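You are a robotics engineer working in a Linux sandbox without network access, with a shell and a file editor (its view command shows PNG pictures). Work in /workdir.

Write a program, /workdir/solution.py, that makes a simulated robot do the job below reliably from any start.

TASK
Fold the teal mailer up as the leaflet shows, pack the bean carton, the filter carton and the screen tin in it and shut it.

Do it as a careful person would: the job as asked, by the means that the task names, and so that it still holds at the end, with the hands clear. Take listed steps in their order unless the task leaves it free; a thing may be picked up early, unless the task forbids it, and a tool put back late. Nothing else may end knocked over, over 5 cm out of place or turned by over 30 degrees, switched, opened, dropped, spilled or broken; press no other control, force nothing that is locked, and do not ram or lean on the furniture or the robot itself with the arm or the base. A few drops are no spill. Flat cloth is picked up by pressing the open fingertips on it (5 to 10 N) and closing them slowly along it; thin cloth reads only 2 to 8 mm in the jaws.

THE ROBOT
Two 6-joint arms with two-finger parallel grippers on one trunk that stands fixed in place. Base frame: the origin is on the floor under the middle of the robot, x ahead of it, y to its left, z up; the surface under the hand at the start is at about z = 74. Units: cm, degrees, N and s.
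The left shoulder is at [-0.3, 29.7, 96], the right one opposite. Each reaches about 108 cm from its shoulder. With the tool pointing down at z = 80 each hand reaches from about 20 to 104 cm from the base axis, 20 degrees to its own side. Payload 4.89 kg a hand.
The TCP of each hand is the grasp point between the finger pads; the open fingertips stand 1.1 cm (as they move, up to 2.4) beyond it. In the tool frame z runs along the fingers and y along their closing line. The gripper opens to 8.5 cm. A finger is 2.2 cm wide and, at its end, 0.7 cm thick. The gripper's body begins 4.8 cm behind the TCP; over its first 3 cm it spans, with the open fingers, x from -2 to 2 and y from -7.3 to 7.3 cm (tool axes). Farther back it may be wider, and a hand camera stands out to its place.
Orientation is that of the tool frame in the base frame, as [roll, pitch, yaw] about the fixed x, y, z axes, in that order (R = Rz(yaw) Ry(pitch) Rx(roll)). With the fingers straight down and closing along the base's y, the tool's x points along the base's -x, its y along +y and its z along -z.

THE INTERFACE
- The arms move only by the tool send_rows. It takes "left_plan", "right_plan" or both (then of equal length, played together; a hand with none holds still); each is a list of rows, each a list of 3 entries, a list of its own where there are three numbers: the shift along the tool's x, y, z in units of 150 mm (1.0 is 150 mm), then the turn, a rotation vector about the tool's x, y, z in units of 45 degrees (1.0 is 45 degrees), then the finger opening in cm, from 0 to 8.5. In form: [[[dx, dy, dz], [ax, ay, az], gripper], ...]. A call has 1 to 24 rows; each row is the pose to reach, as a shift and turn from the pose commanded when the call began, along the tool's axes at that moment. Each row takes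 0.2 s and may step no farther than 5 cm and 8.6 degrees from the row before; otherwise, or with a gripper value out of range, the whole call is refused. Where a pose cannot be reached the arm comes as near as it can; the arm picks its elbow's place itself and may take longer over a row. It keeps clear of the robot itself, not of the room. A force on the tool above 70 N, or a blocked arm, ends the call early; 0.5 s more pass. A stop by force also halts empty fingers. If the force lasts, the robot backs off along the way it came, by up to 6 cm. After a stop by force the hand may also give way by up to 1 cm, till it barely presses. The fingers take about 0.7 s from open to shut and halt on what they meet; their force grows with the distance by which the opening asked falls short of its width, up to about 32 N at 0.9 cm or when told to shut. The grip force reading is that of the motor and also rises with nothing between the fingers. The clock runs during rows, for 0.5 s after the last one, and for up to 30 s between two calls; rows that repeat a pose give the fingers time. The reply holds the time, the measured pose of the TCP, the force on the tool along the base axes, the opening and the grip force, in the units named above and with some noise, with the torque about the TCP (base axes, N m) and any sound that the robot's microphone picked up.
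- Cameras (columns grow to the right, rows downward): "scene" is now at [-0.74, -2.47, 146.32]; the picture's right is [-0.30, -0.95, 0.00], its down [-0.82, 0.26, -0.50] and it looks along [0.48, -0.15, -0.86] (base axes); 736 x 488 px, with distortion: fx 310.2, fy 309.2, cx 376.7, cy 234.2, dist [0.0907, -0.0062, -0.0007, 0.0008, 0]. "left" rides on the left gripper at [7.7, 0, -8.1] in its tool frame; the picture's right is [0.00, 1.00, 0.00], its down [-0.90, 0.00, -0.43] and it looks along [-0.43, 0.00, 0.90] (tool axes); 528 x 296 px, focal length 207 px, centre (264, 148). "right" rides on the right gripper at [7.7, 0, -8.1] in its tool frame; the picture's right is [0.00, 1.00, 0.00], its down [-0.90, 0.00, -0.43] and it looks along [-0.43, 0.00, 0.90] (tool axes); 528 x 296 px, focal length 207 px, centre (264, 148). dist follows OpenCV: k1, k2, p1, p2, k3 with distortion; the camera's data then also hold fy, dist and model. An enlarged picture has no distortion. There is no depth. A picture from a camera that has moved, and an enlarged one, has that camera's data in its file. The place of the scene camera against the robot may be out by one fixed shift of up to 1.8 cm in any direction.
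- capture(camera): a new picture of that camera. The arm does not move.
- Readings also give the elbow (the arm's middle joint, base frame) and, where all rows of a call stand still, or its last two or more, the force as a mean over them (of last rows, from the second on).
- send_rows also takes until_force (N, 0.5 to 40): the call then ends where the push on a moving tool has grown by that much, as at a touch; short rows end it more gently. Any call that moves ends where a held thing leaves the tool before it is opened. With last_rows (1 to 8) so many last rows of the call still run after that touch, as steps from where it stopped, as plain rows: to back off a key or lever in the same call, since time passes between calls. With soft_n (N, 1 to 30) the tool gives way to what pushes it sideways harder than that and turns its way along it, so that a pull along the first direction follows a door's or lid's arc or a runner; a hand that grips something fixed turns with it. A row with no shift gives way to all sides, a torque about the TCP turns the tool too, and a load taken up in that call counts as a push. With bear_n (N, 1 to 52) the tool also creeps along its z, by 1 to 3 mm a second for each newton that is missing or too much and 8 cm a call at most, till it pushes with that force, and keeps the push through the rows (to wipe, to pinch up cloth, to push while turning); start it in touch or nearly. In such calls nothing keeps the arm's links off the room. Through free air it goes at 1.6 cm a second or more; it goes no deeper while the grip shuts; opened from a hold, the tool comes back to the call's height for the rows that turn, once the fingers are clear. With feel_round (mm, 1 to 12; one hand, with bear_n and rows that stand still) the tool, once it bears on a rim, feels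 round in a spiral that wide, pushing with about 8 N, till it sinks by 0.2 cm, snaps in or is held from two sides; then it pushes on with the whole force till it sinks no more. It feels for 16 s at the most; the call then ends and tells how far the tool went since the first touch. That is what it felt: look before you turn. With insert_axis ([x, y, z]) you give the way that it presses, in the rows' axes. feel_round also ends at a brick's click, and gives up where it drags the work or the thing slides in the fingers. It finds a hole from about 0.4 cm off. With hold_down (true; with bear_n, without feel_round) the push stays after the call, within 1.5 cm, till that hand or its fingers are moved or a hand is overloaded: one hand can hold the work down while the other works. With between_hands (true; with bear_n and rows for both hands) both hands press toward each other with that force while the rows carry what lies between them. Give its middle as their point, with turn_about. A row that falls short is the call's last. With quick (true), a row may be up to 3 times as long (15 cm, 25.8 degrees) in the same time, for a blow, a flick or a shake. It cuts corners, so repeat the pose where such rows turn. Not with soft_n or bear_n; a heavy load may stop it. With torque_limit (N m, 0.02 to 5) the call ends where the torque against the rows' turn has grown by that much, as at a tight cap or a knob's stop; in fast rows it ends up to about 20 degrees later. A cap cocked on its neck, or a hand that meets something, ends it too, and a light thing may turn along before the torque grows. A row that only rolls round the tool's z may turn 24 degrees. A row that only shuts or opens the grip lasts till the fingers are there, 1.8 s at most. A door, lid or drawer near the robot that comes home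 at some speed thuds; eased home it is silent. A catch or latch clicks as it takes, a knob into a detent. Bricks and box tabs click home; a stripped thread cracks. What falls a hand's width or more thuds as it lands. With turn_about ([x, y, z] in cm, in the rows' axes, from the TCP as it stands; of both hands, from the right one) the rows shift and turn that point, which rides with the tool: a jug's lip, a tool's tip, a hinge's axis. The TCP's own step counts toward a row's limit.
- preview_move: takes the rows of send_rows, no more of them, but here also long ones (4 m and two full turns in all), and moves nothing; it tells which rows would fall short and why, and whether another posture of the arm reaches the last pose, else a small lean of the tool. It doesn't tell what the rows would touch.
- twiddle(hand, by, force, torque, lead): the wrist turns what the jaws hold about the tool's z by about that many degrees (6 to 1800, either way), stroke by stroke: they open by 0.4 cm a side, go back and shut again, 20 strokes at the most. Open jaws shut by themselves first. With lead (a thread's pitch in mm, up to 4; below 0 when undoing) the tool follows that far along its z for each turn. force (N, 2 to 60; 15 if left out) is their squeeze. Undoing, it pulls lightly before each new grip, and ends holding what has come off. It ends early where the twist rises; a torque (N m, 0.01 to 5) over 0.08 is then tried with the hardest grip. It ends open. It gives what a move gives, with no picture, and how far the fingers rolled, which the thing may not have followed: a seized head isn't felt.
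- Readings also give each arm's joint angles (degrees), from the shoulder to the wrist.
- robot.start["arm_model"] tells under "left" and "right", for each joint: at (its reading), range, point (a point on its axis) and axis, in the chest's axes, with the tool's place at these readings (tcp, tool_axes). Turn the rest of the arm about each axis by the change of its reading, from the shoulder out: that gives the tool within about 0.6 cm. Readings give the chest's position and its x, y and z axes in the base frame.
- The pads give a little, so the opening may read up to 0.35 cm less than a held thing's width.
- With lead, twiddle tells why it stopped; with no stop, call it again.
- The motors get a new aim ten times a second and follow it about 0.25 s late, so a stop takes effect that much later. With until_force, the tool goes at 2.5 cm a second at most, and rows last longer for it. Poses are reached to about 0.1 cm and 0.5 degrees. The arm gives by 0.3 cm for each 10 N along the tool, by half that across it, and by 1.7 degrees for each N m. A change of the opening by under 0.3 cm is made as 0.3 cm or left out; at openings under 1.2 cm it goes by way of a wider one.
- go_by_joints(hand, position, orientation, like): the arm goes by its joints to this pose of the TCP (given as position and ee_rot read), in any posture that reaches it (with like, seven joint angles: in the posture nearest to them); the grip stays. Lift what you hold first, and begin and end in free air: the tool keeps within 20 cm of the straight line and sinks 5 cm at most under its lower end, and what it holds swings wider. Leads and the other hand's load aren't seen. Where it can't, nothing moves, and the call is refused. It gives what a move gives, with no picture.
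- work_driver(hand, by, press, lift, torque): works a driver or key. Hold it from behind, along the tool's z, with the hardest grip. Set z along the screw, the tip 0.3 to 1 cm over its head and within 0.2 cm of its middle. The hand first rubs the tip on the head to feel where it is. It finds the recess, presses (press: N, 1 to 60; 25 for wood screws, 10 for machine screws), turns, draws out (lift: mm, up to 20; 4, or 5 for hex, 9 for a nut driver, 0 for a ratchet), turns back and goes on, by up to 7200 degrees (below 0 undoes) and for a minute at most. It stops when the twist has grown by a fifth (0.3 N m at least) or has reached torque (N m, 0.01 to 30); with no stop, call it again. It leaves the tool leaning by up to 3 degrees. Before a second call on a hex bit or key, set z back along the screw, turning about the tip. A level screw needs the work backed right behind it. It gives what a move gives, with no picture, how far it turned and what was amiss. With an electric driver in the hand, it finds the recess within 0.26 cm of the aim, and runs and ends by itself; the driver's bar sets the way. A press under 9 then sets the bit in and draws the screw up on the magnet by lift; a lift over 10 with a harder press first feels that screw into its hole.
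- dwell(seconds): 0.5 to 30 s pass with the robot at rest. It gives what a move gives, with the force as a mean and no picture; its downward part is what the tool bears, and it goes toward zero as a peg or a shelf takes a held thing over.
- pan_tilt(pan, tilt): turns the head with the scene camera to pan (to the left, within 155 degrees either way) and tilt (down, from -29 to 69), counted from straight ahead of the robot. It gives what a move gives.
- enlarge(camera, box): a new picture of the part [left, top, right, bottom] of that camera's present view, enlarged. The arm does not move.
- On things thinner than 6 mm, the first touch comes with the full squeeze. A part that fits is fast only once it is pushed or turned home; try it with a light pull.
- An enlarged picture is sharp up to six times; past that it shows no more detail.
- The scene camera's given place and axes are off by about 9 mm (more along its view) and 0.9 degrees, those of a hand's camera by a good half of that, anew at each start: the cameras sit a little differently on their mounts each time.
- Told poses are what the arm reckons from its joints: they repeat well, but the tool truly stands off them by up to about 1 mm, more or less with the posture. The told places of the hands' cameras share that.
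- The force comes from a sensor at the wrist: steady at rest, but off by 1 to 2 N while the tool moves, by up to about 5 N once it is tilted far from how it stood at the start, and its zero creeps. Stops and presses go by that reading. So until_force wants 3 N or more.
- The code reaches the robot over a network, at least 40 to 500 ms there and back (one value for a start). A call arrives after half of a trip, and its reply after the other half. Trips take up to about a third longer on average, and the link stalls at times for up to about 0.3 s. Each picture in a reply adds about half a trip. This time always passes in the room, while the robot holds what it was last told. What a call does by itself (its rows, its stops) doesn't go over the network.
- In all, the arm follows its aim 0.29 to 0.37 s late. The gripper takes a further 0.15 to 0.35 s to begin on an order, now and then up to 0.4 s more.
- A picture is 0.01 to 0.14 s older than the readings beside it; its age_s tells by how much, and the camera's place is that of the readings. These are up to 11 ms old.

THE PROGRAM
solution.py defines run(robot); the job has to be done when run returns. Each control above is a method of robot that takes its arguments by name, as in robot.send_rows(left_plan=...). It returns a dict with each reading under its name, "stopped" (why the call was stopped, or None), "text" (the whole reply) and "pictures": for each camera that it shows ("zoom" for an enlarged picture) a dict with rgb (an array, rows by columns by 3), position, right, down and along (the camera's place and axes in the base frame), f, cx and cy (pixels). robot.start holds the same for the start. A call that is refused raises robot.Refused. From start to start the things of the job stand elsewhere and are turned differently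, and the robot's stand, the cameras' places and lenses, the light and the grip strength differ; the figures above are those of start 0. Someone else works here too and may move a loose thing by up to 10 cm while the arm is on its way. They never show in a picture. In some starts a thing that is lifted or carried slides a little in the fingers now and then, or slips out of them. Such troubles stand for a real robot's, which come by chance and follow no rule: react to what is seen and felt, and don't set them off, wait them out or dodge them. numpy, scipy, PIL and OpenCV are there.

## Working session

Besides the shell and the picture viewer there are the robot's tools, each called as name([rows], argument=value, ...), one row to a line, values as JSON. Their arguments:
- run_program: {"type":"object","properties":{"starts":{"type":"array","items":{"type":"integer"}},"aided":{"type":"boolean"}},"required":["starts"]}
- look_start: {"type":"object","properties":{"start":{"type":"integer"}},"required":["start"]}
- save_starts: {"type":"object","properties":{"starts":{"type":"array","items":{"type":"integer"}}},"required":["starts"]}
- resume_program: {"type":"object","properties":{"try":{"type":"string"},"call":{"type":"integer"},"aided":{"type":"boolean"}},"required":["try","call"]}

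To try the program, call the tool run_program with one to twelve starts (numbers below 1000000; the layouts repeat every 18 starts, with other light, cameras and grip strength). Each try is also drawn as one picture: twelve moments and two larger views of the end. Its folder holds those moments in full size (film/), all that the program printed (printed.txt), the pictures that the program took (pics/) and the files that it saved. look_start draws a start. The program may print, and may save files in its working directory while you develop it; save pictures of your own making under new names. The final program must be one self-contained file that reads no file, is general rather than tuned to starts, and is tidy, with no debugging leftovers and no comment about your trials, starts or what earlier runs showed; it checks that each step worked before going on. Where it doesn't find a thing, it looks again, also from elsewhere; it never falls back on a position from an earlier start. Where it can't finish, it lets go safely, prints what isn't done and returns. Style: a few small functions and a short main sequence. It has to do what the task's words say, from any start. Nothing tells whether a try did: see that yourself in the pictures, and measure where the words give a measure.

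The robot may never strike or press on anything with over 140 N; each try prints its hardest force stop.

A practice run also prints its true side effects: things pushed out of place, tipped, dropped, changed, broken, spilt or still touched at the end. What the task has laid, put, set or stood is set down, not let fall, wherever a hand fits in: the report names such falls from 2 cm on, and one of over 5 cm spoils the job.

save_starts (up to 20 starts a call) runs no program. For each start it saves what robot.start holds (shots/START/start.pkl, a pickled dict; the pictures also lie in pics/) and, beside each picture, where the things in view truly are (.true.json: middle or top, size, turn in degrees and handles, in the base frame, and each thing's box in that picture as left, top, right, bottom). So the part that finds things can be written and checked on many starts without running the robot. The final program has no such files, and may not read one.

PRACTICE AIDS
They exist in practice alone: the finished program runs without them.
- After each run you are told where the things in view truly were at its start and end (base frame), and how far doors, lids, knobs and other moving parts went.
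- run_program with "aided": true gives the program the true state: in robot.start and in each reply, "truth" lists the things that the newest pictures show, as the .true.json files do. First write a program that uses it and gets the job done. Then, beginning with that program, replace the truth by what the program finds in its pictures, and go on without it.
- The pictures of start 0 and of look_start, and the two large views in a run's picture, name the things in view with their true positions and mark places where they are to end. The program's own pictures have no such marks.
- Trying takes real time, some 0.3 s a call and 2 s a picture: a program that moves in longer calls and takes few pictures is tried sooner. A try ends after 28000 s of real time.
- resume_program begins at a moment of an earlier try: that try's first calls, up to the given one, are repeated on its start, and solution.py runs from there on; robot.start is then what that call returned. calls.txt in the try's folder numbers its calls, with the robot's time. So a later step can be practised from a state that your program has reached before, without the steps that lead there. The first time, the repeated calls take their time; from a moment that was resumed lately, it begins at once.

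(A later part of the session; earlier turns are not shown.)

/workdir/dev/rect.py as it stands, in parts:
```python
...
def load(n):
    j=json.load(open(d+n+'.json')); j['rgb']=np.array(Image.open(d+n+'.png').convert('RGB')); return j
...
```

```bash
cd /workdir; cat dev/ops.py
```

```text
SIDE = {'left': 1, 'right': -1}
class Flap:
    """An edge of the flat blank that swings up about a crease."""
    def __init__(s, hinge, out, spot, normal, gap, first):
        s.H = vec(*hinge, 0.15); s.axis = np.cross(out, Z); s.spot = vec(*spot, 0); s.u = unit(normal); s.w = np.cross(s.u, Z)
        s.gap = gap; s.R0 = aim(-Z, -np.sign(s.u[0]) * s.u); s.face = np.sign(s.u[0]) * 1.1
        s.first = first * np.sign(s.w[1]); s.half = gap / 2 + 0.8; s.radius = (s.spot - s.H) @ out
    def pose(s, a, slant, depth=0.0, inset=0.0, roll=0.0, yaw=0.0, on=0):
        """a: swing; slant: lean of the fingers from the card's normal; depth: tips past the edge; on: which finger (1 first, -1 second)."""
        R = turn(s.w, -slant) @ turn(Z, -yaw * s.first) @ turn(s.u, -roll * s.first) @ s.R0
        b = min(slant, 90)
        point = s.spot + on * s.first * s.half * s.w - inset * s.u - depth * (Z * cosd(b) + s.u * sind(b))
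        p, R, gap = key(point, R, s.gap, s.face, on * s.first * s.half * np.sign(s.R0[:, 1] @ s.w))
        Q = turn(s.axis, a)
        return s.H + Q @ (p - s.H), Q @ R, gap
def front_flap(): return Flap((-5.9, 0), -X, (-13.1, -5.3), -X, 5.0, 1)
def lid_flap(s=1): return Flap((5.9, 0), X, (22.6, 12.05 * s), (0.937, 0.35 * s, 0), 3.2, -s)
def floor_hold_a(): return key((2.5, 3.0, 0.3), lean(X, 35), 8.5, -1.1)
def floor_hold_b(): return key((-3.3, 0.0, 0.3), lean(-X, 14), 7.0, 1.1)
def back_push(a, r=5.7):
    n = vec(sind(a), 0, -cosd(a))
    return against(vec(5.9 + r * cosd(a), 5.0, 0.15 + r * sind(a)) + 0.15 * n, n, lean(X, 52, Y), 0)
def clamp_pose(s, gap=0.0): return key((-5.9, 4.5 * s, 4.3), lean(s * Y, 25, s * Y), 0)[:2] + (gap,)
def ear_push(s, k, e):
    n = vec(k * cosd(e), s * sind(e), 0); d = vec(-k * sind(e), s * cosd(e), 0)
    tilt = np.interp(e, [20, 90], [33, 0]) if k > 0 else 0
    r = np.interp(e, [10, 60], [4.6, 3.6]) if k > 0 else 3.6
    return against(vec(5.9 * k, 9.5 * s, 4.0) + r * d + 0.15 * n, n, lean(s * Y, tilt), 4.5, -s)

def park(h): return key((-4, 27 * SIDE[h], 27), DOWN, 8.5)
def press_down(g, h, k, preload=0.75):
    g.go(h, (k[0] + 12 * Z, *k[1:]), (k[0] + 1.2 * Z, *k[1:])); g.shift(h, -2.5 * Z, until_force=4); g.log('touch', h)
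    g.go(h, *[g.now(h)] * 8, bear_n=30, hold_down=True); g.log('hold', h)
def lift_off(g, h, by=14):
    g.shift(h, 3.5 * Z); g.sync(h); g.shift(h, (by - 3.5) * Z)
def lean_on(g, h, way, force, reach_by=1.8):
    """Move along way till the fingers press on something with that force; returns the give that this took."""
    rest = g.force(h)
    for _ in range(4):
        g.shift(h, reach_by * way, until_force=4); g.shift(h, 0.25 * way); push = (rest - g.force(h)) @ way; g.log(f'edge {push:.1f}', h)
        if push > 3:
            more = np.clip((force - push) / 25, -0.2, 0.2); g.shift(h, more * way); return force / 25
        reach_by = 1.0
def get_under(g, h, f, a, force):
    k = f.pose(0, 0, inset=-0.8, yaw=4, on=1)
    g.go(h, (k[0] + 12 * Z, *k[1:]), (k[0] + 0.7 * Z, *k[1:])); g.shift(h, -1.6 * Z, until_force=3); g.log('table', h)
    g.shift(h, 0.06 * Z)
    preload = lean_on(g, h, -f.u, force)
    d = g.now(h)[0] - f.pose(0, 0, yaw=4, on=1, inset=preload)[0]; print('   offset', d)
    def at(a, inset, **kw):
        p, R, gap = f.pose(a, a, inset=inset, **kw); return p + d, R, gap
    g.go(h, *[at(b, preload, yaw=4, on=1) for b in np.linspace(0, a, 6)[1:]]); g.log('lifted', h)
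    roll = np.degrees(1.2 / (2 * f.half)); drop = 2 * f.half * sind(roll)
    g.go(h, *[at(a, preload, yaw=4, roll=r, on=1) for r in np.linspace(0, roll, 4)[1:]], at(a, preload, yaw=2, roll=roll, on=1), at(a, preload, roll=roll, on=1),
         *[at(a, preload * 0.8, yaw=y, roll=r, on=-1, depth=drop) for y, r in ((-2, roll), (-4, roll), (-4, roll / 2), (-4, 0))], at(a, preload * 0.6, on=-1, depth=drop)); g.log('under', h); print('      hold', g.force(HANDS[h == 'left']))
def fold_front(g):
    g.play({'left': [key((8, 8, 16), lean(X, 35), 8.5)], 'right': [key((-15, -6, 16), DOWN, 5)]})
    press_down(g, 'left', floor_hold_a())
    f = front_flap(); get_under(g, 'right', f, 18, 9.5)
    def push(a): return f.pose(a, a + min(20, a - 18), 1.5, inset=1.5 * max(0, sind(min(a + 20, 90)) - sind(min(a + 20, 90))))
    g.go('right', *[push(a) for a in (25, 32, 40, 50, 60, 70, 80, 90, 100, 110, 120, 130, 140, 150)]); g.last = g.r.dwell(seconds=9); g.log('top', 'right')
    g.go('right', *[push(a) for a in (135, 120, 105, 90, 75)]); g.log('rest', 'right')
    g.shift('right', 14 * Z); lift_off(g, 'left', 18)
def fold_back(g):
    g.play({'left': [key((25, 13, 16), DOWN, 3.2)], 'right': [key((-3, 0, 16), lean(-X, 14), 7)]})
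    press_down(g, 'right', floor_hold_b())
    f = lid_flap(); get_under(g, 'left', f, 7.5, 7.5)
    for aa in ((12, 18, 25), (32, 40, 50), (60, 70, 80, 90, 100)):
        g.go('left', *[f.pose(a, a + min(22, 1.5 * (a - 7.5)), 1.6, inset=0.1) for a in aa]); g.log(f'a {aa[-1]}', 'left')
    g.last = g.r.dwell(seconds=3)
    g.go('left', *[f.pose(a, a + 22, 1.6) for a in (85, 70, 55, 42)]); g.log('rest', 'left')
    k = back_push(45)
    g.go('left', key((22, 14, 8), lean(X, 35, Y - X), 0), (k[0] + vec(4, 0, -0.5), *k[1:]), k)
    g.go('left', *[back_push(a) for a in (55, 65, 75, 90, 100, 110, 120, 130, 140, 150)])
    g.last = g.r.dwell(seconds=9); g.log('top', 'left')
    g.go('left', *[back_push(a) for a in (135, 120, 105, 90, 70)]); g.shift('left', (8, 0, 0)); g.log('rest', 'left')
    g.shift('left', (0, 22, 0)); lift_off(g, 'right'); g.go('left', key((5, 30, 20), DOWN, 4.5))
def swung(k, point, axis, deg):
    Q = turn(axis, deg); point = vec(*point)
    return point + Q @ (k[0] - point), Q @ k[1], k[2]
def on_lid(k, wall, lid): return swung(swung(k, (13.2, 0, 0.15), -Y, lid), (5.9, 0, 0.15), -Y, wall)
def lid_push(s, wall, lid): return on_lid(lid_flap(s).pose(0, wall + lid + 25, 2.0), wall, lid)
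def prop_lid(g, h):
    s = SIDE[h]; k = lid_push(s, 64, -38)
    g.go(h, key((0, 22 * s, 22), DOWN, 3.2), (k[0] + vec(0, 9 * s, 8), *k[1:]), (k[0] + vec(0, 7 * s, 0), *k[1:]), k); g.log('behind', h)
    g.go(h, *[lid_push(s, *a) for a in ((72, -30), (80, -25), (86, -20), (92, -12))], step=1.5); g.log('propped', h)
def clamp(g, h):
    k = clamp_pose(SIDE[h], 4.0); g.go(h, (k[0] - 9 * k[1][:, 2], *k[1:]), k); g.go(h, clamp_pose(SIDE[h])); g.shift(h, 0 * Z); g.log('clamp', h)
def unclamp(g, h):
    g.shift(h, 0 * Z, gap=4.0); g.shift(h, -9 * g.now(h)[1][:, 2])
def fold_ears(g, h):
    s = SIDE[h]
    for k in (1, -1):
        k0 = ear_push(s, k, -26)
        g.go(h, (k0[0] + vec(0, 6 * s, 10), *k0[1:]), (k0[0] + vec(0, 4 * s, 1), *k0[1:]), k0)
        g.go(h, *[ear_push(s, k, e) for e in (0, 15, 30, 45, 60, 75, 90, 105, 120, 135, 155)])
        g.last = g.r.dwell(seconds=7); g.log(f'ear {k}', h)
        g.go(h, *[ear_push(s, k, e) for e in (130, 110, 90, 70)]); g.shift(h, (0, 3 * s, 8))
SIDE_X = -3.1
def tilted(k, s, deg):
    """The pose k, rolled with the box about its far bottom edge."""
    P = vec(0, -9.8 * s, 0); Q = turn(s * X, deg)
    return P + Q @ (k[0] - P), Q @ k[1], k[2]
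def side_lift(s, a, roll=0.0, off=0.0):
    """Shut fingers under the end of the side strip, which rises at a degrees."""
    u = 19.6 * cosd(roll) - 9.8 + 15.3 * cosd(a) + off; z = 19.6 * sind(roll) + 15.3 * sind(a)
    return key((SIDE_X, u * s, z), lean(s * Y, 25), 0, dy=-1.5 * s, dz=-2.7)
def side_push(s, a, top, inner, gap, tilt, r=4.5):
    """The inner finger on the inner wall, the three creases being bent so far."""
    way = lambda e: vec(0, s * cosd(e), sind(e))
    e = a + top + inner; n = way(e - 90)
    point = vec(SIDE_X, 9.8 * s, 0.15) + 7.34 * way(a) + 0.66 * way(a + top) + r * way(e) + 0.15 * n
    return against(point, n, lean(s * Y, tilt), gap, -s)
def side_pinch(s, z, gap): return key((SIDE_X, 9.47 * s, z), DOWN, 1.0)[:2] + (gap,)
def raise_side(g, h):
    s = SIDE[h]; o = HANDS[h == 'left']; hold = g.now(o)
    rise = lambda roll: np.degrees(np.arcsin((34.9 * sind(9) - 19.6 * sind(roll)) / 15.3))
    k = side_lift(s, 9, 9, 2.5)
    g.play({h: [(k[0] + 12 * Z, *k[1:]), k, side_lift(s, 9, 9, 0.2)], o: [hold] + [tilted(hold, s, 9)] * 2}, step=3); g.log('under', h)
    g.play({h: [side_lift(s, rise(b), b) for b in (7, 5, 3, 1, 0)], o: [tilted(hold, s, b) for b in (7, 5, 3, 1, 0)]}); g.log('down', h)
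    g.go(h, *[side_lift(s, a) for a in (28, 36, 45, 55, 65)], side_push(s, 78, 0, 0, 0, 25), side_push(s, 90, 0, 0, 0, 22))
    g.go(h, *[side_push(s, 90, *p) for p in ((15, 0, 1.5, 20), (30, 0, 3, 18), (45, 0, 4.5, 16), (55, 10, 5.8, 14), (55, 25, 5.8, 12), (55, 35, 5.8, 10))]); g.log('over', h)
def lock_side(g, h):
    s = SIDE[h]
    for p in ((65, 40, 5.8, 8), (70, 50, 5.2, 5), (75, 60, 4.4, 0), (80, 67, 3.6, 0), (85, 73, 2.8, 0), (88, 81, 1.9, 0)):
        g.go(h, side_push(s, 90, *p)); g.log(f'{p[:2]}', h)
    g.go(h, side_pinch(s, 2.8, 1.2), side_pinch(s, 2.8, 0)); g.shift(h, 0 * Z); g.log('pinch', h)
def setup(robot):
    g = Rig(robot)
    def look(P=(0, 0, 4), w=170, frame=False):
        if 'scene' not in g.__dict__: g.scene = robot.start['pictures']['scene'] if 'scene' in robot.start.get('pictures', {}) else robot.capture(camera='scene')['pictures']['scene']
        g.last = zoom(robot, 'scene', g.scene, g.O + g.F @ vec(*P), w); print('LOOK', angles(g.last))
        if frame: reframe()
    def reframe():
        m = things(g.last)['teal mailer']; g.frame(m['centre'][0], m['centre'][1], m['yaw'] + 90)
    g.look = look; g.reframe = reframe; reframe()
    return g
LID = -29
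def wall_hold(s, gap=0.0): return key((-2.0, 9.47 * s, 4.6), lean(-X, 27), 1.0)[:2] + (gap,)
def hold_wall(g, h):
    k = wall_hold(SIDE[h], 3.0); g.go(h, (k[0] - 8 * k[1][:, 2], *k[1:]), k); g.go(h, wall_hold(SIDE[h])); g.shift(h, 0 * Z); g.log('held', h)
def let_go(g, h, gap=3.0, back=9):
    g.shift(h, 0 * Z, gap=gap); g.shift(h, -back * g.now(h)[1][:, 2])
def tuck_pinch(s, t, lid, gap, back=0.0, slant=45):
    R = aim(-X * cosd(slant) - s * Y * sind(slant), -X)
    k = key((27.4, 4.3 * s, 0.15), R, 0, dz=back)[:2] + (gap,)
    return on_lid(swung(k, (24.67, 0, 0.15), -Y, t), 89.5, lid)
def wing_tool(s): return aim(-s * Y * cosd(30) - X * sind(30), -X)
def wing_push(s, w, lid, gap, off=0.0, r=4.8):
    R = wing_tool(s); n = vec(0, s * sind(w), -cosd(w))
    return on_lid(against(vec(19.8, s * (8.7 + r * cosd(w)), 0.15 + r * sind(w)) + (0.15 + off) * n, n, R, gap, int(np.sign(R[2, 1]))), 89.5, lid)
def wing_pinch(s, lid, gap, back=0.0): return on_lid(key((19.8, 4.8 * s, gap / 2), wing_tool(s), gap, dz=back), 89.5, lid)
def rim_pin(s): return key((0, 9.95 * s, 7.6), lean(s * Y, 30, s * Y), 8.0, dx=-0.5)
def lid_escort(s, phi, gap, d=9.4, off=0.0):
    """Upright open fingers astride the lid's corner, the rear one on the lid's outer face."""
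    along = vec(-sind(phi), 0, cosd(phi)); out = vec(cosd(phi), 0, sind(phi))
    point = vec(5.9, 2.0 * s, 7.45) + d * along + 0.15 * out
    R = lean(X, max(0, -phi), s * Y)
    return key(point + (off - gap / 2) * np.cross(R[:, 2], Y), R, gap)
def tuck_gap(phi, t, d=7.6):
    """The opening at which the front finger holds the tuck at t degrees."""
    drop = (11.47 - d) * cosd(phi)
    return (11.47 - d) * sind(phi) + drop * np.tan(np.radians(180 - phi - t)) + 0.4
def press_home(g, h):
    s = SIDE[h]
    g.go(h, side_pinch(s, 3.3, 2.2), side_pinch(s, 3.3, 0)); g.shift(h, 0 * Z)
    for _ in range(5):
        g.shift(h, -0.22 * Z); g.log('press', h)
        if 'click' in g.last['text']: break
    g.go(h, side_pinch(s, 3.3, 0))
def wing_grip(s, w, lid, gap, back=0.0):
    k = key((19.0, 11.5 * s, 0.15), wing_tool(s), 0, dz=back)[:2] + (gap,)
    return on_lid(swung(k, (0, 8.7 * s, 0.15), s * X, w), 89.5, lid)
def fold_tuck(g, h):
    s = SIDE[h]; k = tuck_pinch(s, 0, LID, 7, 7)
    g.go(h, (k[0] + vec(-8, 6 * s, 5), *k[1:]), k, tuck_pinch(s, 0, LID, 7)); g.go(h, tuck_pinch(s, 0, LID, 0)); g.shift(h, 0 * Z); g.log('tuck held', h)
    for tt in ((15, 30, 45, 60), (75, 90), (105, 120)):
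        g.go(h, *[tuck_pinch(s, t, LID - t / 7, 0) for t in tt]); g.log(f'tuck {tt[-1]}', h)
    g.last = g.r.dwell(seconds=5)
    g.go(h, *[tuck_pinch(s, t, LID - (t - 65) / 4, 0) for t in (105, 90, 70)]); g.log('tuck back', h); let_go(g, h, 3.0, 7); g.log('tuck free', h)
def fold_wing(g, h):
    s = SIDE[h]; k = wing_grip(s, 0, LID, 6, 6.5)
    g.go(h, (k[0] + vec(-5, 3 * s, 4), *k[1:]), k, wing_grip(s, 0, LID, 6)); g.go(h, wing_grip(s, 0, LID, 0)); g.shift(h, 0 * Z); g.log('wing held', h)
    g.go(h, *[wing_grip(s, w, LID, 0) for w in range(15, 106, 15)]); g.log('wing turned', h)
    g.go(h, *[wing_grip(s, w, LID, 0) for w in (90, 75, 60)]); let_go(g, h, 3.0, 6); g.log('wing loose', h)
    g.go(h, wing_grip(s, 30, LID, 7, 8), wing_push(s, 55, LID, 7.5, off=3)); g.log('wing beside', h)
    for part in (((60, 0, 7.5), (75, 0, 7.5), (90, 0, 7.5)), ((110, 0, 6.0), (130, 0, 4.2))):
        g.go(h, *[wing_push(s, w, LID + l, gap) for w, l, gap in part]); g.log(f'wing {part[-1][0]}', h)
    g.go(h, wing_pinch(s, LID, 3.0), wing_pinch(s, LID, 1.6)); g.last = g.r.dwell(seconds=7); g.log('wing pinched', h)
    g.go(h, wing_push(s, 130, LID, 4.6), wing_push(s, 110, LID, 6.5), wing_push(s, 90, LID, 7.5), wing_push(s, 90, LID, 7.5, off=6)); g.log('wing free', h)
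def bear(g, h, force):
    g.shift(h, -2 * Z, until_force=4)
    for _ in range(4):
        short = force - g.force(h)[2]
        if short < 3: break
        g.shift(h, -min(0.5, short / 30) * Z)
def shut_lid(g, h):
    s = SIDE[h]; k = lid_escort(s, -28, 8.5, off=1.0)
    g.go(h, (k[0] - 8 * k[1][:, 2], *k[1:]), k); g.log('astride', h)
    for pp in ((-24, -15, -5, 5), (15, 25, 35, 42, 48)):
        g.go(h, *[lid_escort(s, p, 8.5) for p in pp]); g.log(f'lid {pp[-1]}', h)
    g.go(h, lid_escort(s, 48, 7), lid_escort(s, 48, 6), lid_escort(s, 48, 6, 8.5), lid_escort(s, 48, 6, 7.6)); g.log('deep', h)
    g.go(h, *[lid_escort(s, p, tuck_gap(p, t), 7.6) for p, t in ((48, 100), (49, 113), (50, 126))]); g.shift(h, 0 * Z); g.log('vee', h)
    for p, t in ((56, 126), (62, 126), (68, 122)):
        g.go(h, lid_escort(s, p, tuck_gap(p, t), 7.6)); g.log(f'lid {p}', h)
    g.go(h, lid_escort(s, 70, 5.5, 7.6), lid_escort(s, 73, 7, 7.6)); g.log('opened', h)
    for p in (80, 86):
        g.go(h, lid_escort(s, p, 7, 7.6), until_force=15); g.log(f'lid {p}', h)
    bear(g, h, 12); g.log('pressed', h)
```

```bash
cd /workdir; cat dev/geo.py; cat dev/rect.py; cat /tmp/t6.py; cat /tmp/t7.py; cat dev/mk.sh; cat dev/mont.py
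```

```text
import pickle,json,sys
sys.path.insert(0,'/workdir/dev')
from lib import *
from PIL import Image, ImageDraw
def mirror(p): return [(x,-y) for x,y in p]
def sym(p): return p+mirror(p)[::-1]
EAR=[(6.2,9.5),(12.9,9.5),(12.8,12.3),(11.3,14.8),(6.2,14.8)]
WING=[(13.5,8.7),(23.9,8.7),(21.6,14.8),(18.3,14.9),(16.6,14),(15.4,12.85),(14.4,11.6),(13.7,10)]
# name: parent, hinge point, outward, outline
P={'floor':(None,(0,0),X,sym([(-5.9,9.8),(5.9,9.8)])),'fw':('floor',(-5.9,0),-X,sym([(-5.9,9.5),(-13.1,9.5)])),'bw':('floor',(5.9,0),X,sym([(5.9,9.5),(13.2,9.5)])),
   'l':('bw',(13.2,0),X,sym([(13.2,8.7),(24.67,8.7)])),'tf':('l',(24.67,0),X,sym([(24.67,8),(30,8),(31.1,6.5)]))}
for n,s in (('l',1),('r',-1)):
    f=(lambda p:p) if s>0 else mirror
    P[n+'fe']=('fw',(0,9.5*s),s*Y,f([(-x,y) for x,y in EAR])); P[n+'be']=('bw',(0,9.5*s),s*Y,f(EAR)); P[n+'lw']=('l',(0,8.7*s),s*Y,f(WING))
    P[n+'ow']=('floor',(0,9.8*s),s*Y,f([(-6,9.8),(6,9.8),(6,17.14),(-6,17.14)]))
    P[n+'wt']=(n+'ow',(0,17.14*s),s*Y,f([(-5.55,17.14),(5.55,17.14),(5.55,17.8),(-5.55,17.8)]))
    P[n+'iw']=(n+'wt',(0,17.8*s),s*Y,f([(-5.55,17.8),(5.55,17.8),(5.25,24.7),(-5.25,24.7)]))
def frames(A):
    T={'floor':(np.eye(3),np.zeros(3))}
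    for n,(p,h,u,_) in P.items():
        if p:
            R=turn(np.cross(u,Z),A.get(n,0)); H=vec(*h,0.15); Rp,tp=T[p]; T[n]=(Rp@R,Rp@(H-R@H)+tp)
    return T
def plates(A): return {n:np.array([R@vec(x,y,0.15)+t for x,y in P[n][3]]) for n,(R,t) in frames(A).items()}
def box(x0,x1,y0,y1,z0,z1): return np.array([[x,y,z] for x in (x0,x1) for y in (y0,y1) for z in (z0,z1)],float)
def link(a,b,w,r):
    a,b=np.array(a),np.array(b); d=(b-a)/np.linalg.norm(b-a); n=np.array([-d[1],d[0]])
    return np.array([[x,*(e+s*r*n)] for x in (-w,w) for e in (a-.4*d,b+.4*d) for s in (-1,1)])
def gripper(gap):
    t=reach(gap); h=gap/2; th=np.radians(-7.4+45.8*(1-gap/8.5)); D=(3.06+3.18*np.cos(th),-8.35+3.18*np.sin(th)); J=(h+2.55,t-5.1)
    one={'pad':box(-1.1,1.1,h,h+.8,t-3.75,t),'fol':box(-1.1,1.1,h+.8,h+1.5,t-5,t-.7),'heel':link((h+1.2,t-4.3),J,1.35,.6),'spr':link((1.32,-7.75),(h+.75,t-4.45),1.95,.6),'cpl':link(D,J,1.1,.6),'drv':link((3.06,-8.35),D,.9,.6)}
    G={k+s:v*vec(1,m,1) for k,v in one.items() for s,m in (('+',1),('-',-1))}
    G.update(palm=box(-2,2,-3,3,-9,-4.8),base=box(-3.6,3.6,-3.6,3.6,-28,-8.6),small=box(-5.7,-3.5,-2,2,-11.5,-7.5),cam=box(3.5,9.2,-2.1,2.1,-11,-7.3))
    return G
def fill(c,step=.35):
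    o=c[0]; e=[c[4]-o,c[2]-o,c[1]-o]; g=np.meshgrid(*[np.linspace(0,1,int(np.linalg.norm(v)/step)+2) for v in e],indexing='ij')
    m=np.zeros(g[0].shape,bool)
    for a in g: m|=(a==0)|(a==1)
    return o+sum(a[m][:,None]*v for a,v in zip(g,e))
_c={}
def cloud(k):
    g=round(k[2],1)
    if g not in _c: _c[g]={n:fill(c,.7 if n=='base' else .3) for n,c in gripper(g).items()}
    return {n:c@k[1].T+k[0] for n,c in _c[g].items()}
def pdist(q,poly):
    poly=np.array(poly); a=poly; b=np.roll(poly,-1,0); e=b-a; d=q[:,None,:2]-a
    t=np.clip((d*e).sum(-1)/(e*e).sum(-1),0,1); D=np.linalg.norm(d-t[...,None]*e,axis=-1).min(1)
    cr=e[:,0]*d[...,1]-e[:,1]*d[...,0]; D[(cr>=0).all(1)|(cr<=0).all(1)]=0
    return np.hypot(D,q[:,2]-0.15)-0.15
def near(k,A,lim=0.8,other=None):
    out=[]; C=cloud(k)
    for n,(R,t) in frames(A).items():
        d=[(pdist((c-t)@R,P[n][3]).min(),g) for g,c in C.items()]
        out+=[f'{n}/{g}:{v:.1f}' for v,g in sorted(d)[:3] if v<lim]
    z=min((c[:,2].min(),g) for g,c in C.items())
    if z[0]<1.5: out.append(f'table/{z[1]}:{z[0]:.1f}')
    if other is not None:
        from scipy.spatial import cKDTree
        O=cloud(other); T=cKDTree(np.vstack(list(O.values()))); d=min((T.query(c[::3])[0].min(),g) for g,c in C.items()); out.append(f'other/{d[1]}:{d[0]:.1f}')
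    return ' '.join(out)
def hull_faces(c): return [c[list(f)] for f in ((0,1,3,2),(4,5,7,6),(0,1,5,4),(2,3,7,6),(0,2,6,4),(1,3,7,5))]
def draw(A,keys,views=((-60,25),(0,0),(90,0),(0,90)),size=360,scale=8.5,c=(0,0,9)):
    im=Image.new('RGB',(size*len(views),size),'white'); d=ImageDraw.Draw(im,'RGBA')
    F=[(p,(20,140,130,150)) for p in plates(A).values()]
    for k,col in zip(keys,((200,60,60,90),(60,60,200,90))):
        F+=[(f@k[1].T+k[0],col) for b in gripper(k[2]).values() for f in hull_faces(b)]
    for i,(az,el) in enumerate(views):
        v=turn(Z,az)@turn(Y,el)@X; r=turn(Z,az)@-Y; u=np.cross(r,v)
        for f,col in sorted(F,key=lambda f:-(f[0].mean(0)@v)):
            q=f-vec(*c); d.polygon([(np.clip(size/2+scale*p@r,0,size)+size*i,size/2-scale*p@u) for p in q],fill=col,outline=(0,0,0,160))
    return im
def sheet(ims,out):
    W=Image.new('RGB',(ims[0].width,sum(i.height for i in ims)))
    for n,i in enumerate(ims): W.paste(i,(0,n*i.height))
    W.save(out)
# arm
S0=pickle.load(open('/workdir/shots/0/start.pkl','rb')); AM=S0['arm_model']; IDX=[0,1,3,4,5,6]
def fk(h,q):
    m=AM[h]; R=np.eye(3); t=vec(0,0,96); pts=[]; axs=[]
    for j,a in zip(IDX,q):
        p=np.array(m['point'][j]); ax=np.array(m['axis'][j]); pts.append(R@p+t); axs.append(R@unit(ax))
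        Q=turn(ax,a-m['at'][j]); t=R@(p-Q@p)+t; R=R@Q
    return R@m['tcp']+t,R@np.array(m['tool_axes']).T,np.array(pts),np.array(axs)
def ik(h,p,R,q=None):
    q=np.array([AM[h]['at'][j] for j in IDX]) if q is None else q.copy()
    for _ in range(200):
        c,C,pts,axs=fk(h,q); e=np.r_[(p-c)/30,Rot.from_matrix(R@C.T).as_rotvec()]
        n=np.linalg.norm(e)
        if n<1e-3: break
        J=np.vstack([np.cross(axs,c-pts).T/30,axs.T]); q+=np.degrees(np.linalg.solve(J.T@J+1e-3*np.eye(6),J.T@e*min(1,.2/n)))
    return q,n<1e-2
def layouts():
    out=[]
    for n in range(18):
        t=json.load(open(f'/workdir/shots/{n}/pics/000_scene.true.json')); t=t['things'] if isinstance(t,dict) else t
        m=[th for th in t if th['name']=='teal mailer'][0]; out.append((vec(*m['centre'][:2],74),turn(Z,m['yaw']+90)))
    return out
def reachable(h,k,name=''):
    rows=[]
    for n,(O,F) in enumerate(layouts()):
        q,ok=ik(h,O+F@k[0],F@k[1]); q[5]=(q[5]+180)%360-180; rows.append([*q,ok,np.linalg.norm((O+F@k[0]-24.2*(F@k[1])[:,2])[:2]-AM[h]['point'][0][:2])])
    r=np.array(rows); rg=np.array([AM[h]['range'][j] for j in IDX])
    bad=[n for n in range(18) if not r[n,6] or (r[n,:6]<rg[:,0]+3).any() or (r[n,:6]>rg[:,1]-3).any()]
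    print(f'{name:22s}',h[0],' '.join(f'{a:.0f}..{b:.0f}' for a,b in zip(r[:,:6].min(0),r[:,:6].max(0))),f'wrist r {r[:,7].min():.0f}({r[:,7].argmin()})..{r[:,7].max():.0f}','BAD' if bad else '',*bad)
import json,numpy as np,cv2
from PIL import Image
d='runs/004_start8/pics/'
def load(n):
    j=json.load(open(d+n+'.json')); j['rgb']=np.array(Image.open(d+n+'.png').convert('RGB')); return j
S=40
xs=np.arange(-15,33,1/S); ys=np.arange(-27,27,1/S)
X,Y=np.meshgrid(xs,ys,indexing='ij')
a=np.radians(4)
P=np.stack([43.9+X*np.cos(a)-Y*np.sin(a),18.3+X*np.sin(a)+Y*np.cos(a),74.3+0*X],-1)
out=np.zeros(X.shape+(3,),np.uint8)
for n in ['010_left','012_zoom','013_zoom','014_zoom','015_zoom','016_zoom','017_zoom']:
    p=load(n); D=P-np.array(p['position']); z=D@p['along']
    u=(p['cx']+p['f']*(D@p['right'])/z-0.5).astype('f4'); v=(p['cy']+p['f']*(D@p['down'])/z-0.5).astype('f4')
    im=cv2.remap(p['rgb'],u,v,cv2.INTER_CUBIC); H,W=p['rgb'].shape[:2]
    ok=(u>1)&(v>1)&(u<W-2)&(v<H-2); out[ok]=im[ok]
Image.fromarray(out).save('/tmp/rect.png')
f=cv2.GaussianBlur(out.astype('f4'),(0,0),1); m=(f[...,1]-f[...,0]>10).astype('u1')
cs,_=cv2.findContours(m,cv2.RETR_CCOMP,cv2.CHAIN_APPROX_NONE)
for c in cs:
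    if cv2.contourArea(c)>300:
        q=cv2.approxPolyDP(c,3.0,True)[:,0]
        print(len(q),' '.join(f'({xs[v]:.2f},{ys[u]:.2f})' for u,v in q))
import sys; sys.path.insert(0,'/workdir/dev')
from geo import *
def top(pic,xs,ys,z=74.0):
    Xg,Yg=np.meshgrid(xs,ys,indexing='ij'); d=np.stack([Xg,Yg,0*Xg+z],-1)-np.array(pic['position'])
    w=d@pic['along']; x=d@pic['right']/w; y=d@pic['down']/w; k=pic.get('dist',[0]*5); r2=x*x+y*y; s=1+k[0]*r2+k[1]*r2*r2
    return cv2.remap(pic['rgb'],(pic['cx']+pic['f']*x*s-.5).astype('f4'),(pic['cy']+pic.get('fy',pic['f'])*y*s-.5).astype('f4'),cv2.INTER_LINEAR)
ims=[]
for n in range(18):
    s=pickle.load(open(f'shots/{n}/start.pkl','rb')); im=top(s['pictures']['scene'],np.arange(110,15,-1/3),np.arange(65,-50,-1/3)).copy()
    for x in range(20,110,10): cv2.line(im,(0,(110-x)*3),(8,(110-x)*3),(255,255,0),1); cv2.putText(im,str(x),(9,(110-x)*3+3),0,0.3,(255,255,0))
    for y in range(-40,70,20): cv2.putText(im,str(y),((65-y)*3-5,280),0,0.3,(255,255,0))
    cv2.putText(im,str(n),(300,20),0,0.7,(255,255,255),2); ims.append(im)
ims+=[0*im]*2
Image.fromarray(np.vstack([np.hstack(ims[i:i+5]) for i in range(0,20,5)])).save('/tmp/top.png')
import sys; sys.path.insert(0,'/workdir/dev')
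from geo import *
exec(open('/workdir/dev/ops.py').read())
f=front_flap(); l=lid_flap()
K=[('left','floorA',floor_hold_a())]+[('right',f'front{a}',f.pose(a,a+(20 if a>18 else 0),1.5)) for a in (0,50,90,150)]
K+=[('right','floorB',floor_hold_b())]+[('left',f'lid{a}',l.pose(a,a+(22 if a else 0),1.6)) for a in (0,100)]+[('left',f'back{a}',back_push(a)) for a in (45,150)]
for h in HANDS:
    s=SIDE[h]
    K+=[(h,'clamp',clamp_pose(s)),(h,'clamp_t',tilted(clamp_pose(s),-s,9))]+[(h,f'ear{k},{e}',ear_push(s,k,e)) for k in (1,-1) for e in (-26,155)]
    K+=[(h,'lift',side_lift(s,9,9,2.5)),(h,'lift65',side_lift(s,65)),(h,'pinch',side_pinch(s,3,0)),(h,'prop',lid_push(s,64,-38)),(h,'hold',wall_hold(s))]
    K+=[(h,f'tuck{t}',tuck_pinch(s,t,LID-t/7,0)) for t in (0,60,120)]+[(h,f'wgrip{t}',wing_grip(s,t,LID,0)) for t in (0,50,105)]+[(h,'wpush',wing_push(s,55,LID,7.5,3)),(h,'pin',rim_pin(s))]+[(h,f'esc{p}',lid_escort(s,p,8.5)) for p in (-28,86)]
for h,n,k in K: reachable(h,k,n)
#!/bin/bash
cat /workdir/dev/lib.py /workdir/dev/ops.py - > /workdir/solution.py; python3 -m py_compile /workdir/solution.py
import sys,glob,os
from PIL import Image, ImageDraw
import numpy as np
def mont(files, out, cols=2, scale=1.0, gain=1.0):
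    ims=[Image.open(f).convert('RGB') for f in files]
    if gain!=1: ims=[Image.fromarray((255*(np.array(i)/255.)**(1/gain)).astype('uint8')) for i in ims]
    w=int(max(i.width for i in ims)*scale); h=int(max(i.height for i in ims)*scale)
    W=Image.new('RGB',(w*cols,h*((len(ims)+cols-1)//cols)))
    for k,(i,f) in enumerate(zip(ims,files)):
        s=min(w/i.width,h/i.height)
        i=i.resize((int(i.width*s),int(i.height*s)),Image.LANCZOS)
        ImageDraw.Draw(i).text((3,3),os.path.basename(f),fill=(255,255,0))
        W.paste(i,((k%cols)*w,(k//cols)*h))
    W.save(out)
if __name__=='__main__':
    mont(sys.argv[4:], sys.argv[1], int(sys.argv[2]), float(sys.argv[3]), 1.35)
```

```bash
cd /workdir; ls runs; ls runs/034_start14 runs/029_start14; tail -n 25 solution.py; python3 /tmp/t6.py; python3 - <<'E'
import pickle
s=pickle.load(open('shots/0/start.pkl','rb'))
print(s.keys()); print(s['text']); print(s['arm_model'])
print({k:{a:b for a,b in v.items() if a!='rgb'} for k,v in s['pictures'].items()})
E
```

```text
002_start8
003_start8
004_start8
005_start12
006_start12
007_start12
008_start12
009_start12
010_start10
010_start12
010_start14
011_start10
011_start12
011_start14
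012_start12
012_start6
013_start12
013_start14
013_start6
014_start14
014_start6
015_start14
015_start6
015_start9
016_start14
017_start14
018_start14
019_start14
020_start14
021_start14
022_start14
023_start14
024_start14
025_start14
026_start14
027_start14
028_start14
029_start14
030_start14
031_start14
032_start14
033_start14
034_start14
runs/029_start14:
calls.txt
film
film.png
pics
printed.txt
solution.py

runs/034_start14:
calls.txt
film
film.png
pics
printed.txt
solution.py
    g.go(h, wing_pinch(s, LID, 3.0), wing_pinch(s, LID, 1.6)); g.last = g.r.dwell(seconds=7); g.log('wing pinched', h)
    g.go(h, wing_push(s, 130, LID, 4.6), wing_push(s, 110, LID, 6.5), wing_push(s, 90, LID, 7.5), wing_push(s, 90, LID, 7.5, off=6)); g.log('wing free', h)
def bear(g, h, force):
    g.shift(h, -2 * Z, until_force=4)
    for _ in range(4):
        short = force - g.force(h)[2]
        if short < 3: break
        g.shift(h, -min(0.5, short / 30) * Z)
def shut_lid(g, h):
    s = SIDE[h]; k = lid_escort(s, -28, 8.5, off=1.0)
    g.go(h, (k[0] - 8 * k[1][:, 2], *k[1:]), k); g.log('astride', h)
    for pp in ((-24, -15, -5, 5), (15, 25, 35, 42, 48)):
        g.go(h, *[lid_escort(s, p, 8.5) for p in pp]); g.log(f'lid {pp[-1]}', h)
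    g.go(h, lid_escort(s, 48, 7), lid_escort(s, 48, 6), lid_escort(s, 48, 6, 8.5), lid_escort(s, 48, 6, 7.6)); g.log('deep', h)
    g.go(h, *[lid_escort(s, p, tuck_gap(p, t), 7.6) for p, t in ((48, 100), (49, 113), (50, 126))]); g.shift(h, 0 * Z); g.log('vee', h)
    for p, t in ((56, 126), (62, 126), (68, 122)):
        g.go(h, lid_escort(s, p, tuck_gap(p, t), 7.6)); g.log(f'lid {p}', h)
    g.go(h, lid_escort(s, 70, 5.5, 7.6), lid_escort(s, 73, 7, 7.6)); g.log('opened', h)
    for p in (80, 86):
        g.go(h, lid_escort(s, p, 7, 7.6), until_force=15); g.log(f'lid {p}', h)
    bear(g, h, 12); g.log('pressed', h)
def run(robot):
    g = setup(robot); g.pose['right'] = (g.pose['right'][0] - 0.5 * Z, g.pose['right'][1]); g.gap['right'] = 8.0
    g.shift('left', (-2, 5, 16)); shut_lid(g, 'left'); g.last = g.r.dwell(seconds=5); g.log('shut', 'left'); g.log('pin', 'right')
    g.shift('left', 8 * Z); g.log('off', 'left'); g.shift('left', (0, 18, 5)); g.shift('right', (0, -10, 10)); g.last = g.r.dwell(seconds=20); g.look((0, 0, 5), 130)
dict_keys(['stopped', 'text', 'time', 'left_position', 'left_ee_rot', 'left_wrist_force', 'left_wrist_torque', 'left_finger_gap', 'left_gripper_force', 'left_joint angles', 'left_elbow', 'right_position', 'right_ee_rot', 'right_wrist_force', 'right_wrist_torque', 'right_finger_gap', 'right_gripper_force', 'right_joint angles', 'right_elbow', 'chest position', 'chest axes', 'head pan, tilt', 'pictures', 'arm_model'])
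time: 0.0
left_position: [56.04, 1.07, 100.37]
left_ee_rot: [180.0, 0.0, 180.0]
left_wrist_force: [0.0, 0.0, 0.0]
left_wrist_torque: [0.0, 0.0, 0.0]
left_finger_gap: 8.5
left_gripper_force: 0.0
left_joint angles: [27.3, 21.6, 0.0, 84.7, 106.2, 90.0, 27.4]
left_elbow: [19.51, 34.21, 135.5]
right_position: [49.9, -46.95, 100.87]
right_ee_rot: [180.0, -0.1, -179.9]
right_wrist_force: [0.0, 0.0, 0.0]
right_wrist_torque: [0.0, 0.0, 0.0]
right_finger_gap: 8.5
right_gripper_force: 0.1
right_joint angles: [-24.1, -6.5, 0.0, 116.0, 109.5, 90.1, -24.1]
right_elbow: [1.89, -39.4, 138.22]
chest position: [-0.0, 0.02, 96.01]
chest axes: [[1.0, 0.0004, 0.0], [-0.0004, 1.0, 0.0], [0.0, 0.0, 1.0]]
head pan, tilt: [-17.4, 59.8]
{'left': {'at': [27.35, 21.56, 0.0, 84.67, 106.25, 89.99, 27.36], 'range': [[-170.0, 170.0], [-95.0, 112.0], [0.0, 0.0], [2.0, 164.0], [-66.0, 273.0], [-170.0, 170.0], [-175.0, 175.0]], 'point': [[6.0, 42.0, 0.0], [-0.34, 29.74, 0.0], [-0.34, 29.74, 0.0], [19.55, 34.2, 39.53], [52.98, 16.91, 28.57], [47.15, 5.63, 28.57], [56.03, 1.04, 18.57]], 'axis': [[0.0, 0.0, -1.0], [0.4594, 0.8882, 0.0], [0.0, 0.0, 0.0], [0.4594, 0.8882, 0.0], [-0.4594, -0.8882, 0.0], [0.8882, -0.4594, 0.0003], [-0.0002, 0.0002, 1.0]], 'slides': [False, False, False, False, False, False, False], 'tcp': [56.04, 1.03, 4.37], 'tool_axes': [[-1.0, -0.0003, -0.0002], [-0.0003, 1.0, -0.0002], [0.0002, -0.0002, -1.0]]}, 'right': {'at': [-24.07, -6.47, 0.0, 116.04, 109.48, 90.05, -24.11], 'range': [[-170.0, 170.0], [-95.0, 112.0], [0.0, 0.0], [2.0, 164.0], [-66.0, 273.0], [-170.0, 170.0], [-175.0, 175.0]], 'point': [[6.0, -42.0, 0.0], [11.63, -29.4, 0.0], [11.63, -29.4, 0.0], [1.92, -39.41, 42.23], [35.64, -54.47, 29.1], [40.82, -42.88, 29.1], [49.93, -46.96, 19.08]], 'axis': [[0.0, 0.0, 1.0], [0.4079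, 0.913, 0.0], [0.0, 0.0, 0.0], [0.4079, 0.913, 0.0], [-0.4079, -0.913, 0.0], [-0.913, 0.4079, 0.0016], [-0.0019, -0.0002, -1.0]], 'slides': [False, False, False, False, False, False, False], 'tcp': [49.9, -46.96, 4.88], 'tool_axes': [[-1.0, -0.0007, 0.0019], [-0.0007, 1.0, -0.0002], [-0.0019, -0.0002, -1.0]]}}
{'scene': {'position': array([ -0.74,  -2.47, 146.32]), 'right': array([-0.2986, -0.9544,  0.    ]), 'down': array([-0.8246,  0.258 , -0.5034]), 'along': array([ 0.4805, -0.1503, -0.864 ]), 'f': 310.2, 'cx': 376.7, 'cy': 234.2, 'fy': 309.2, 'dist': array([ 0.0907, -0.0062, -0.0007,  0.0008,  0.    ]), 'model': 'radial', 'age_s': 0.038}, 'right': {'position': array([ 42.3 , -47.03, 109.18]), 'right': array([-0.0015,  1.    , -0.0015]), 'down': array([0.9034, 0.002 , 0.4289]), 'along': array([ 4.289e-01, -7.000e-04, -9.034e-01]), 'f': 206.6, 'cx': 264.0, 'cy': 148.0, 'age_s': 0.042}, 'left': {'position': array([ 48.33,   1.04, 108.48]), 'right': array([-0.0011,  1.    , -0.0018]), 'down': array([0.9026, 0.0017, 0.4305]), 'along': array([ 0.4305, -0.0012, -0.9026]), 'f': 206.6, 'cx': 264.0, 'cy': 148.0, 'age_s': 0.044}}
```

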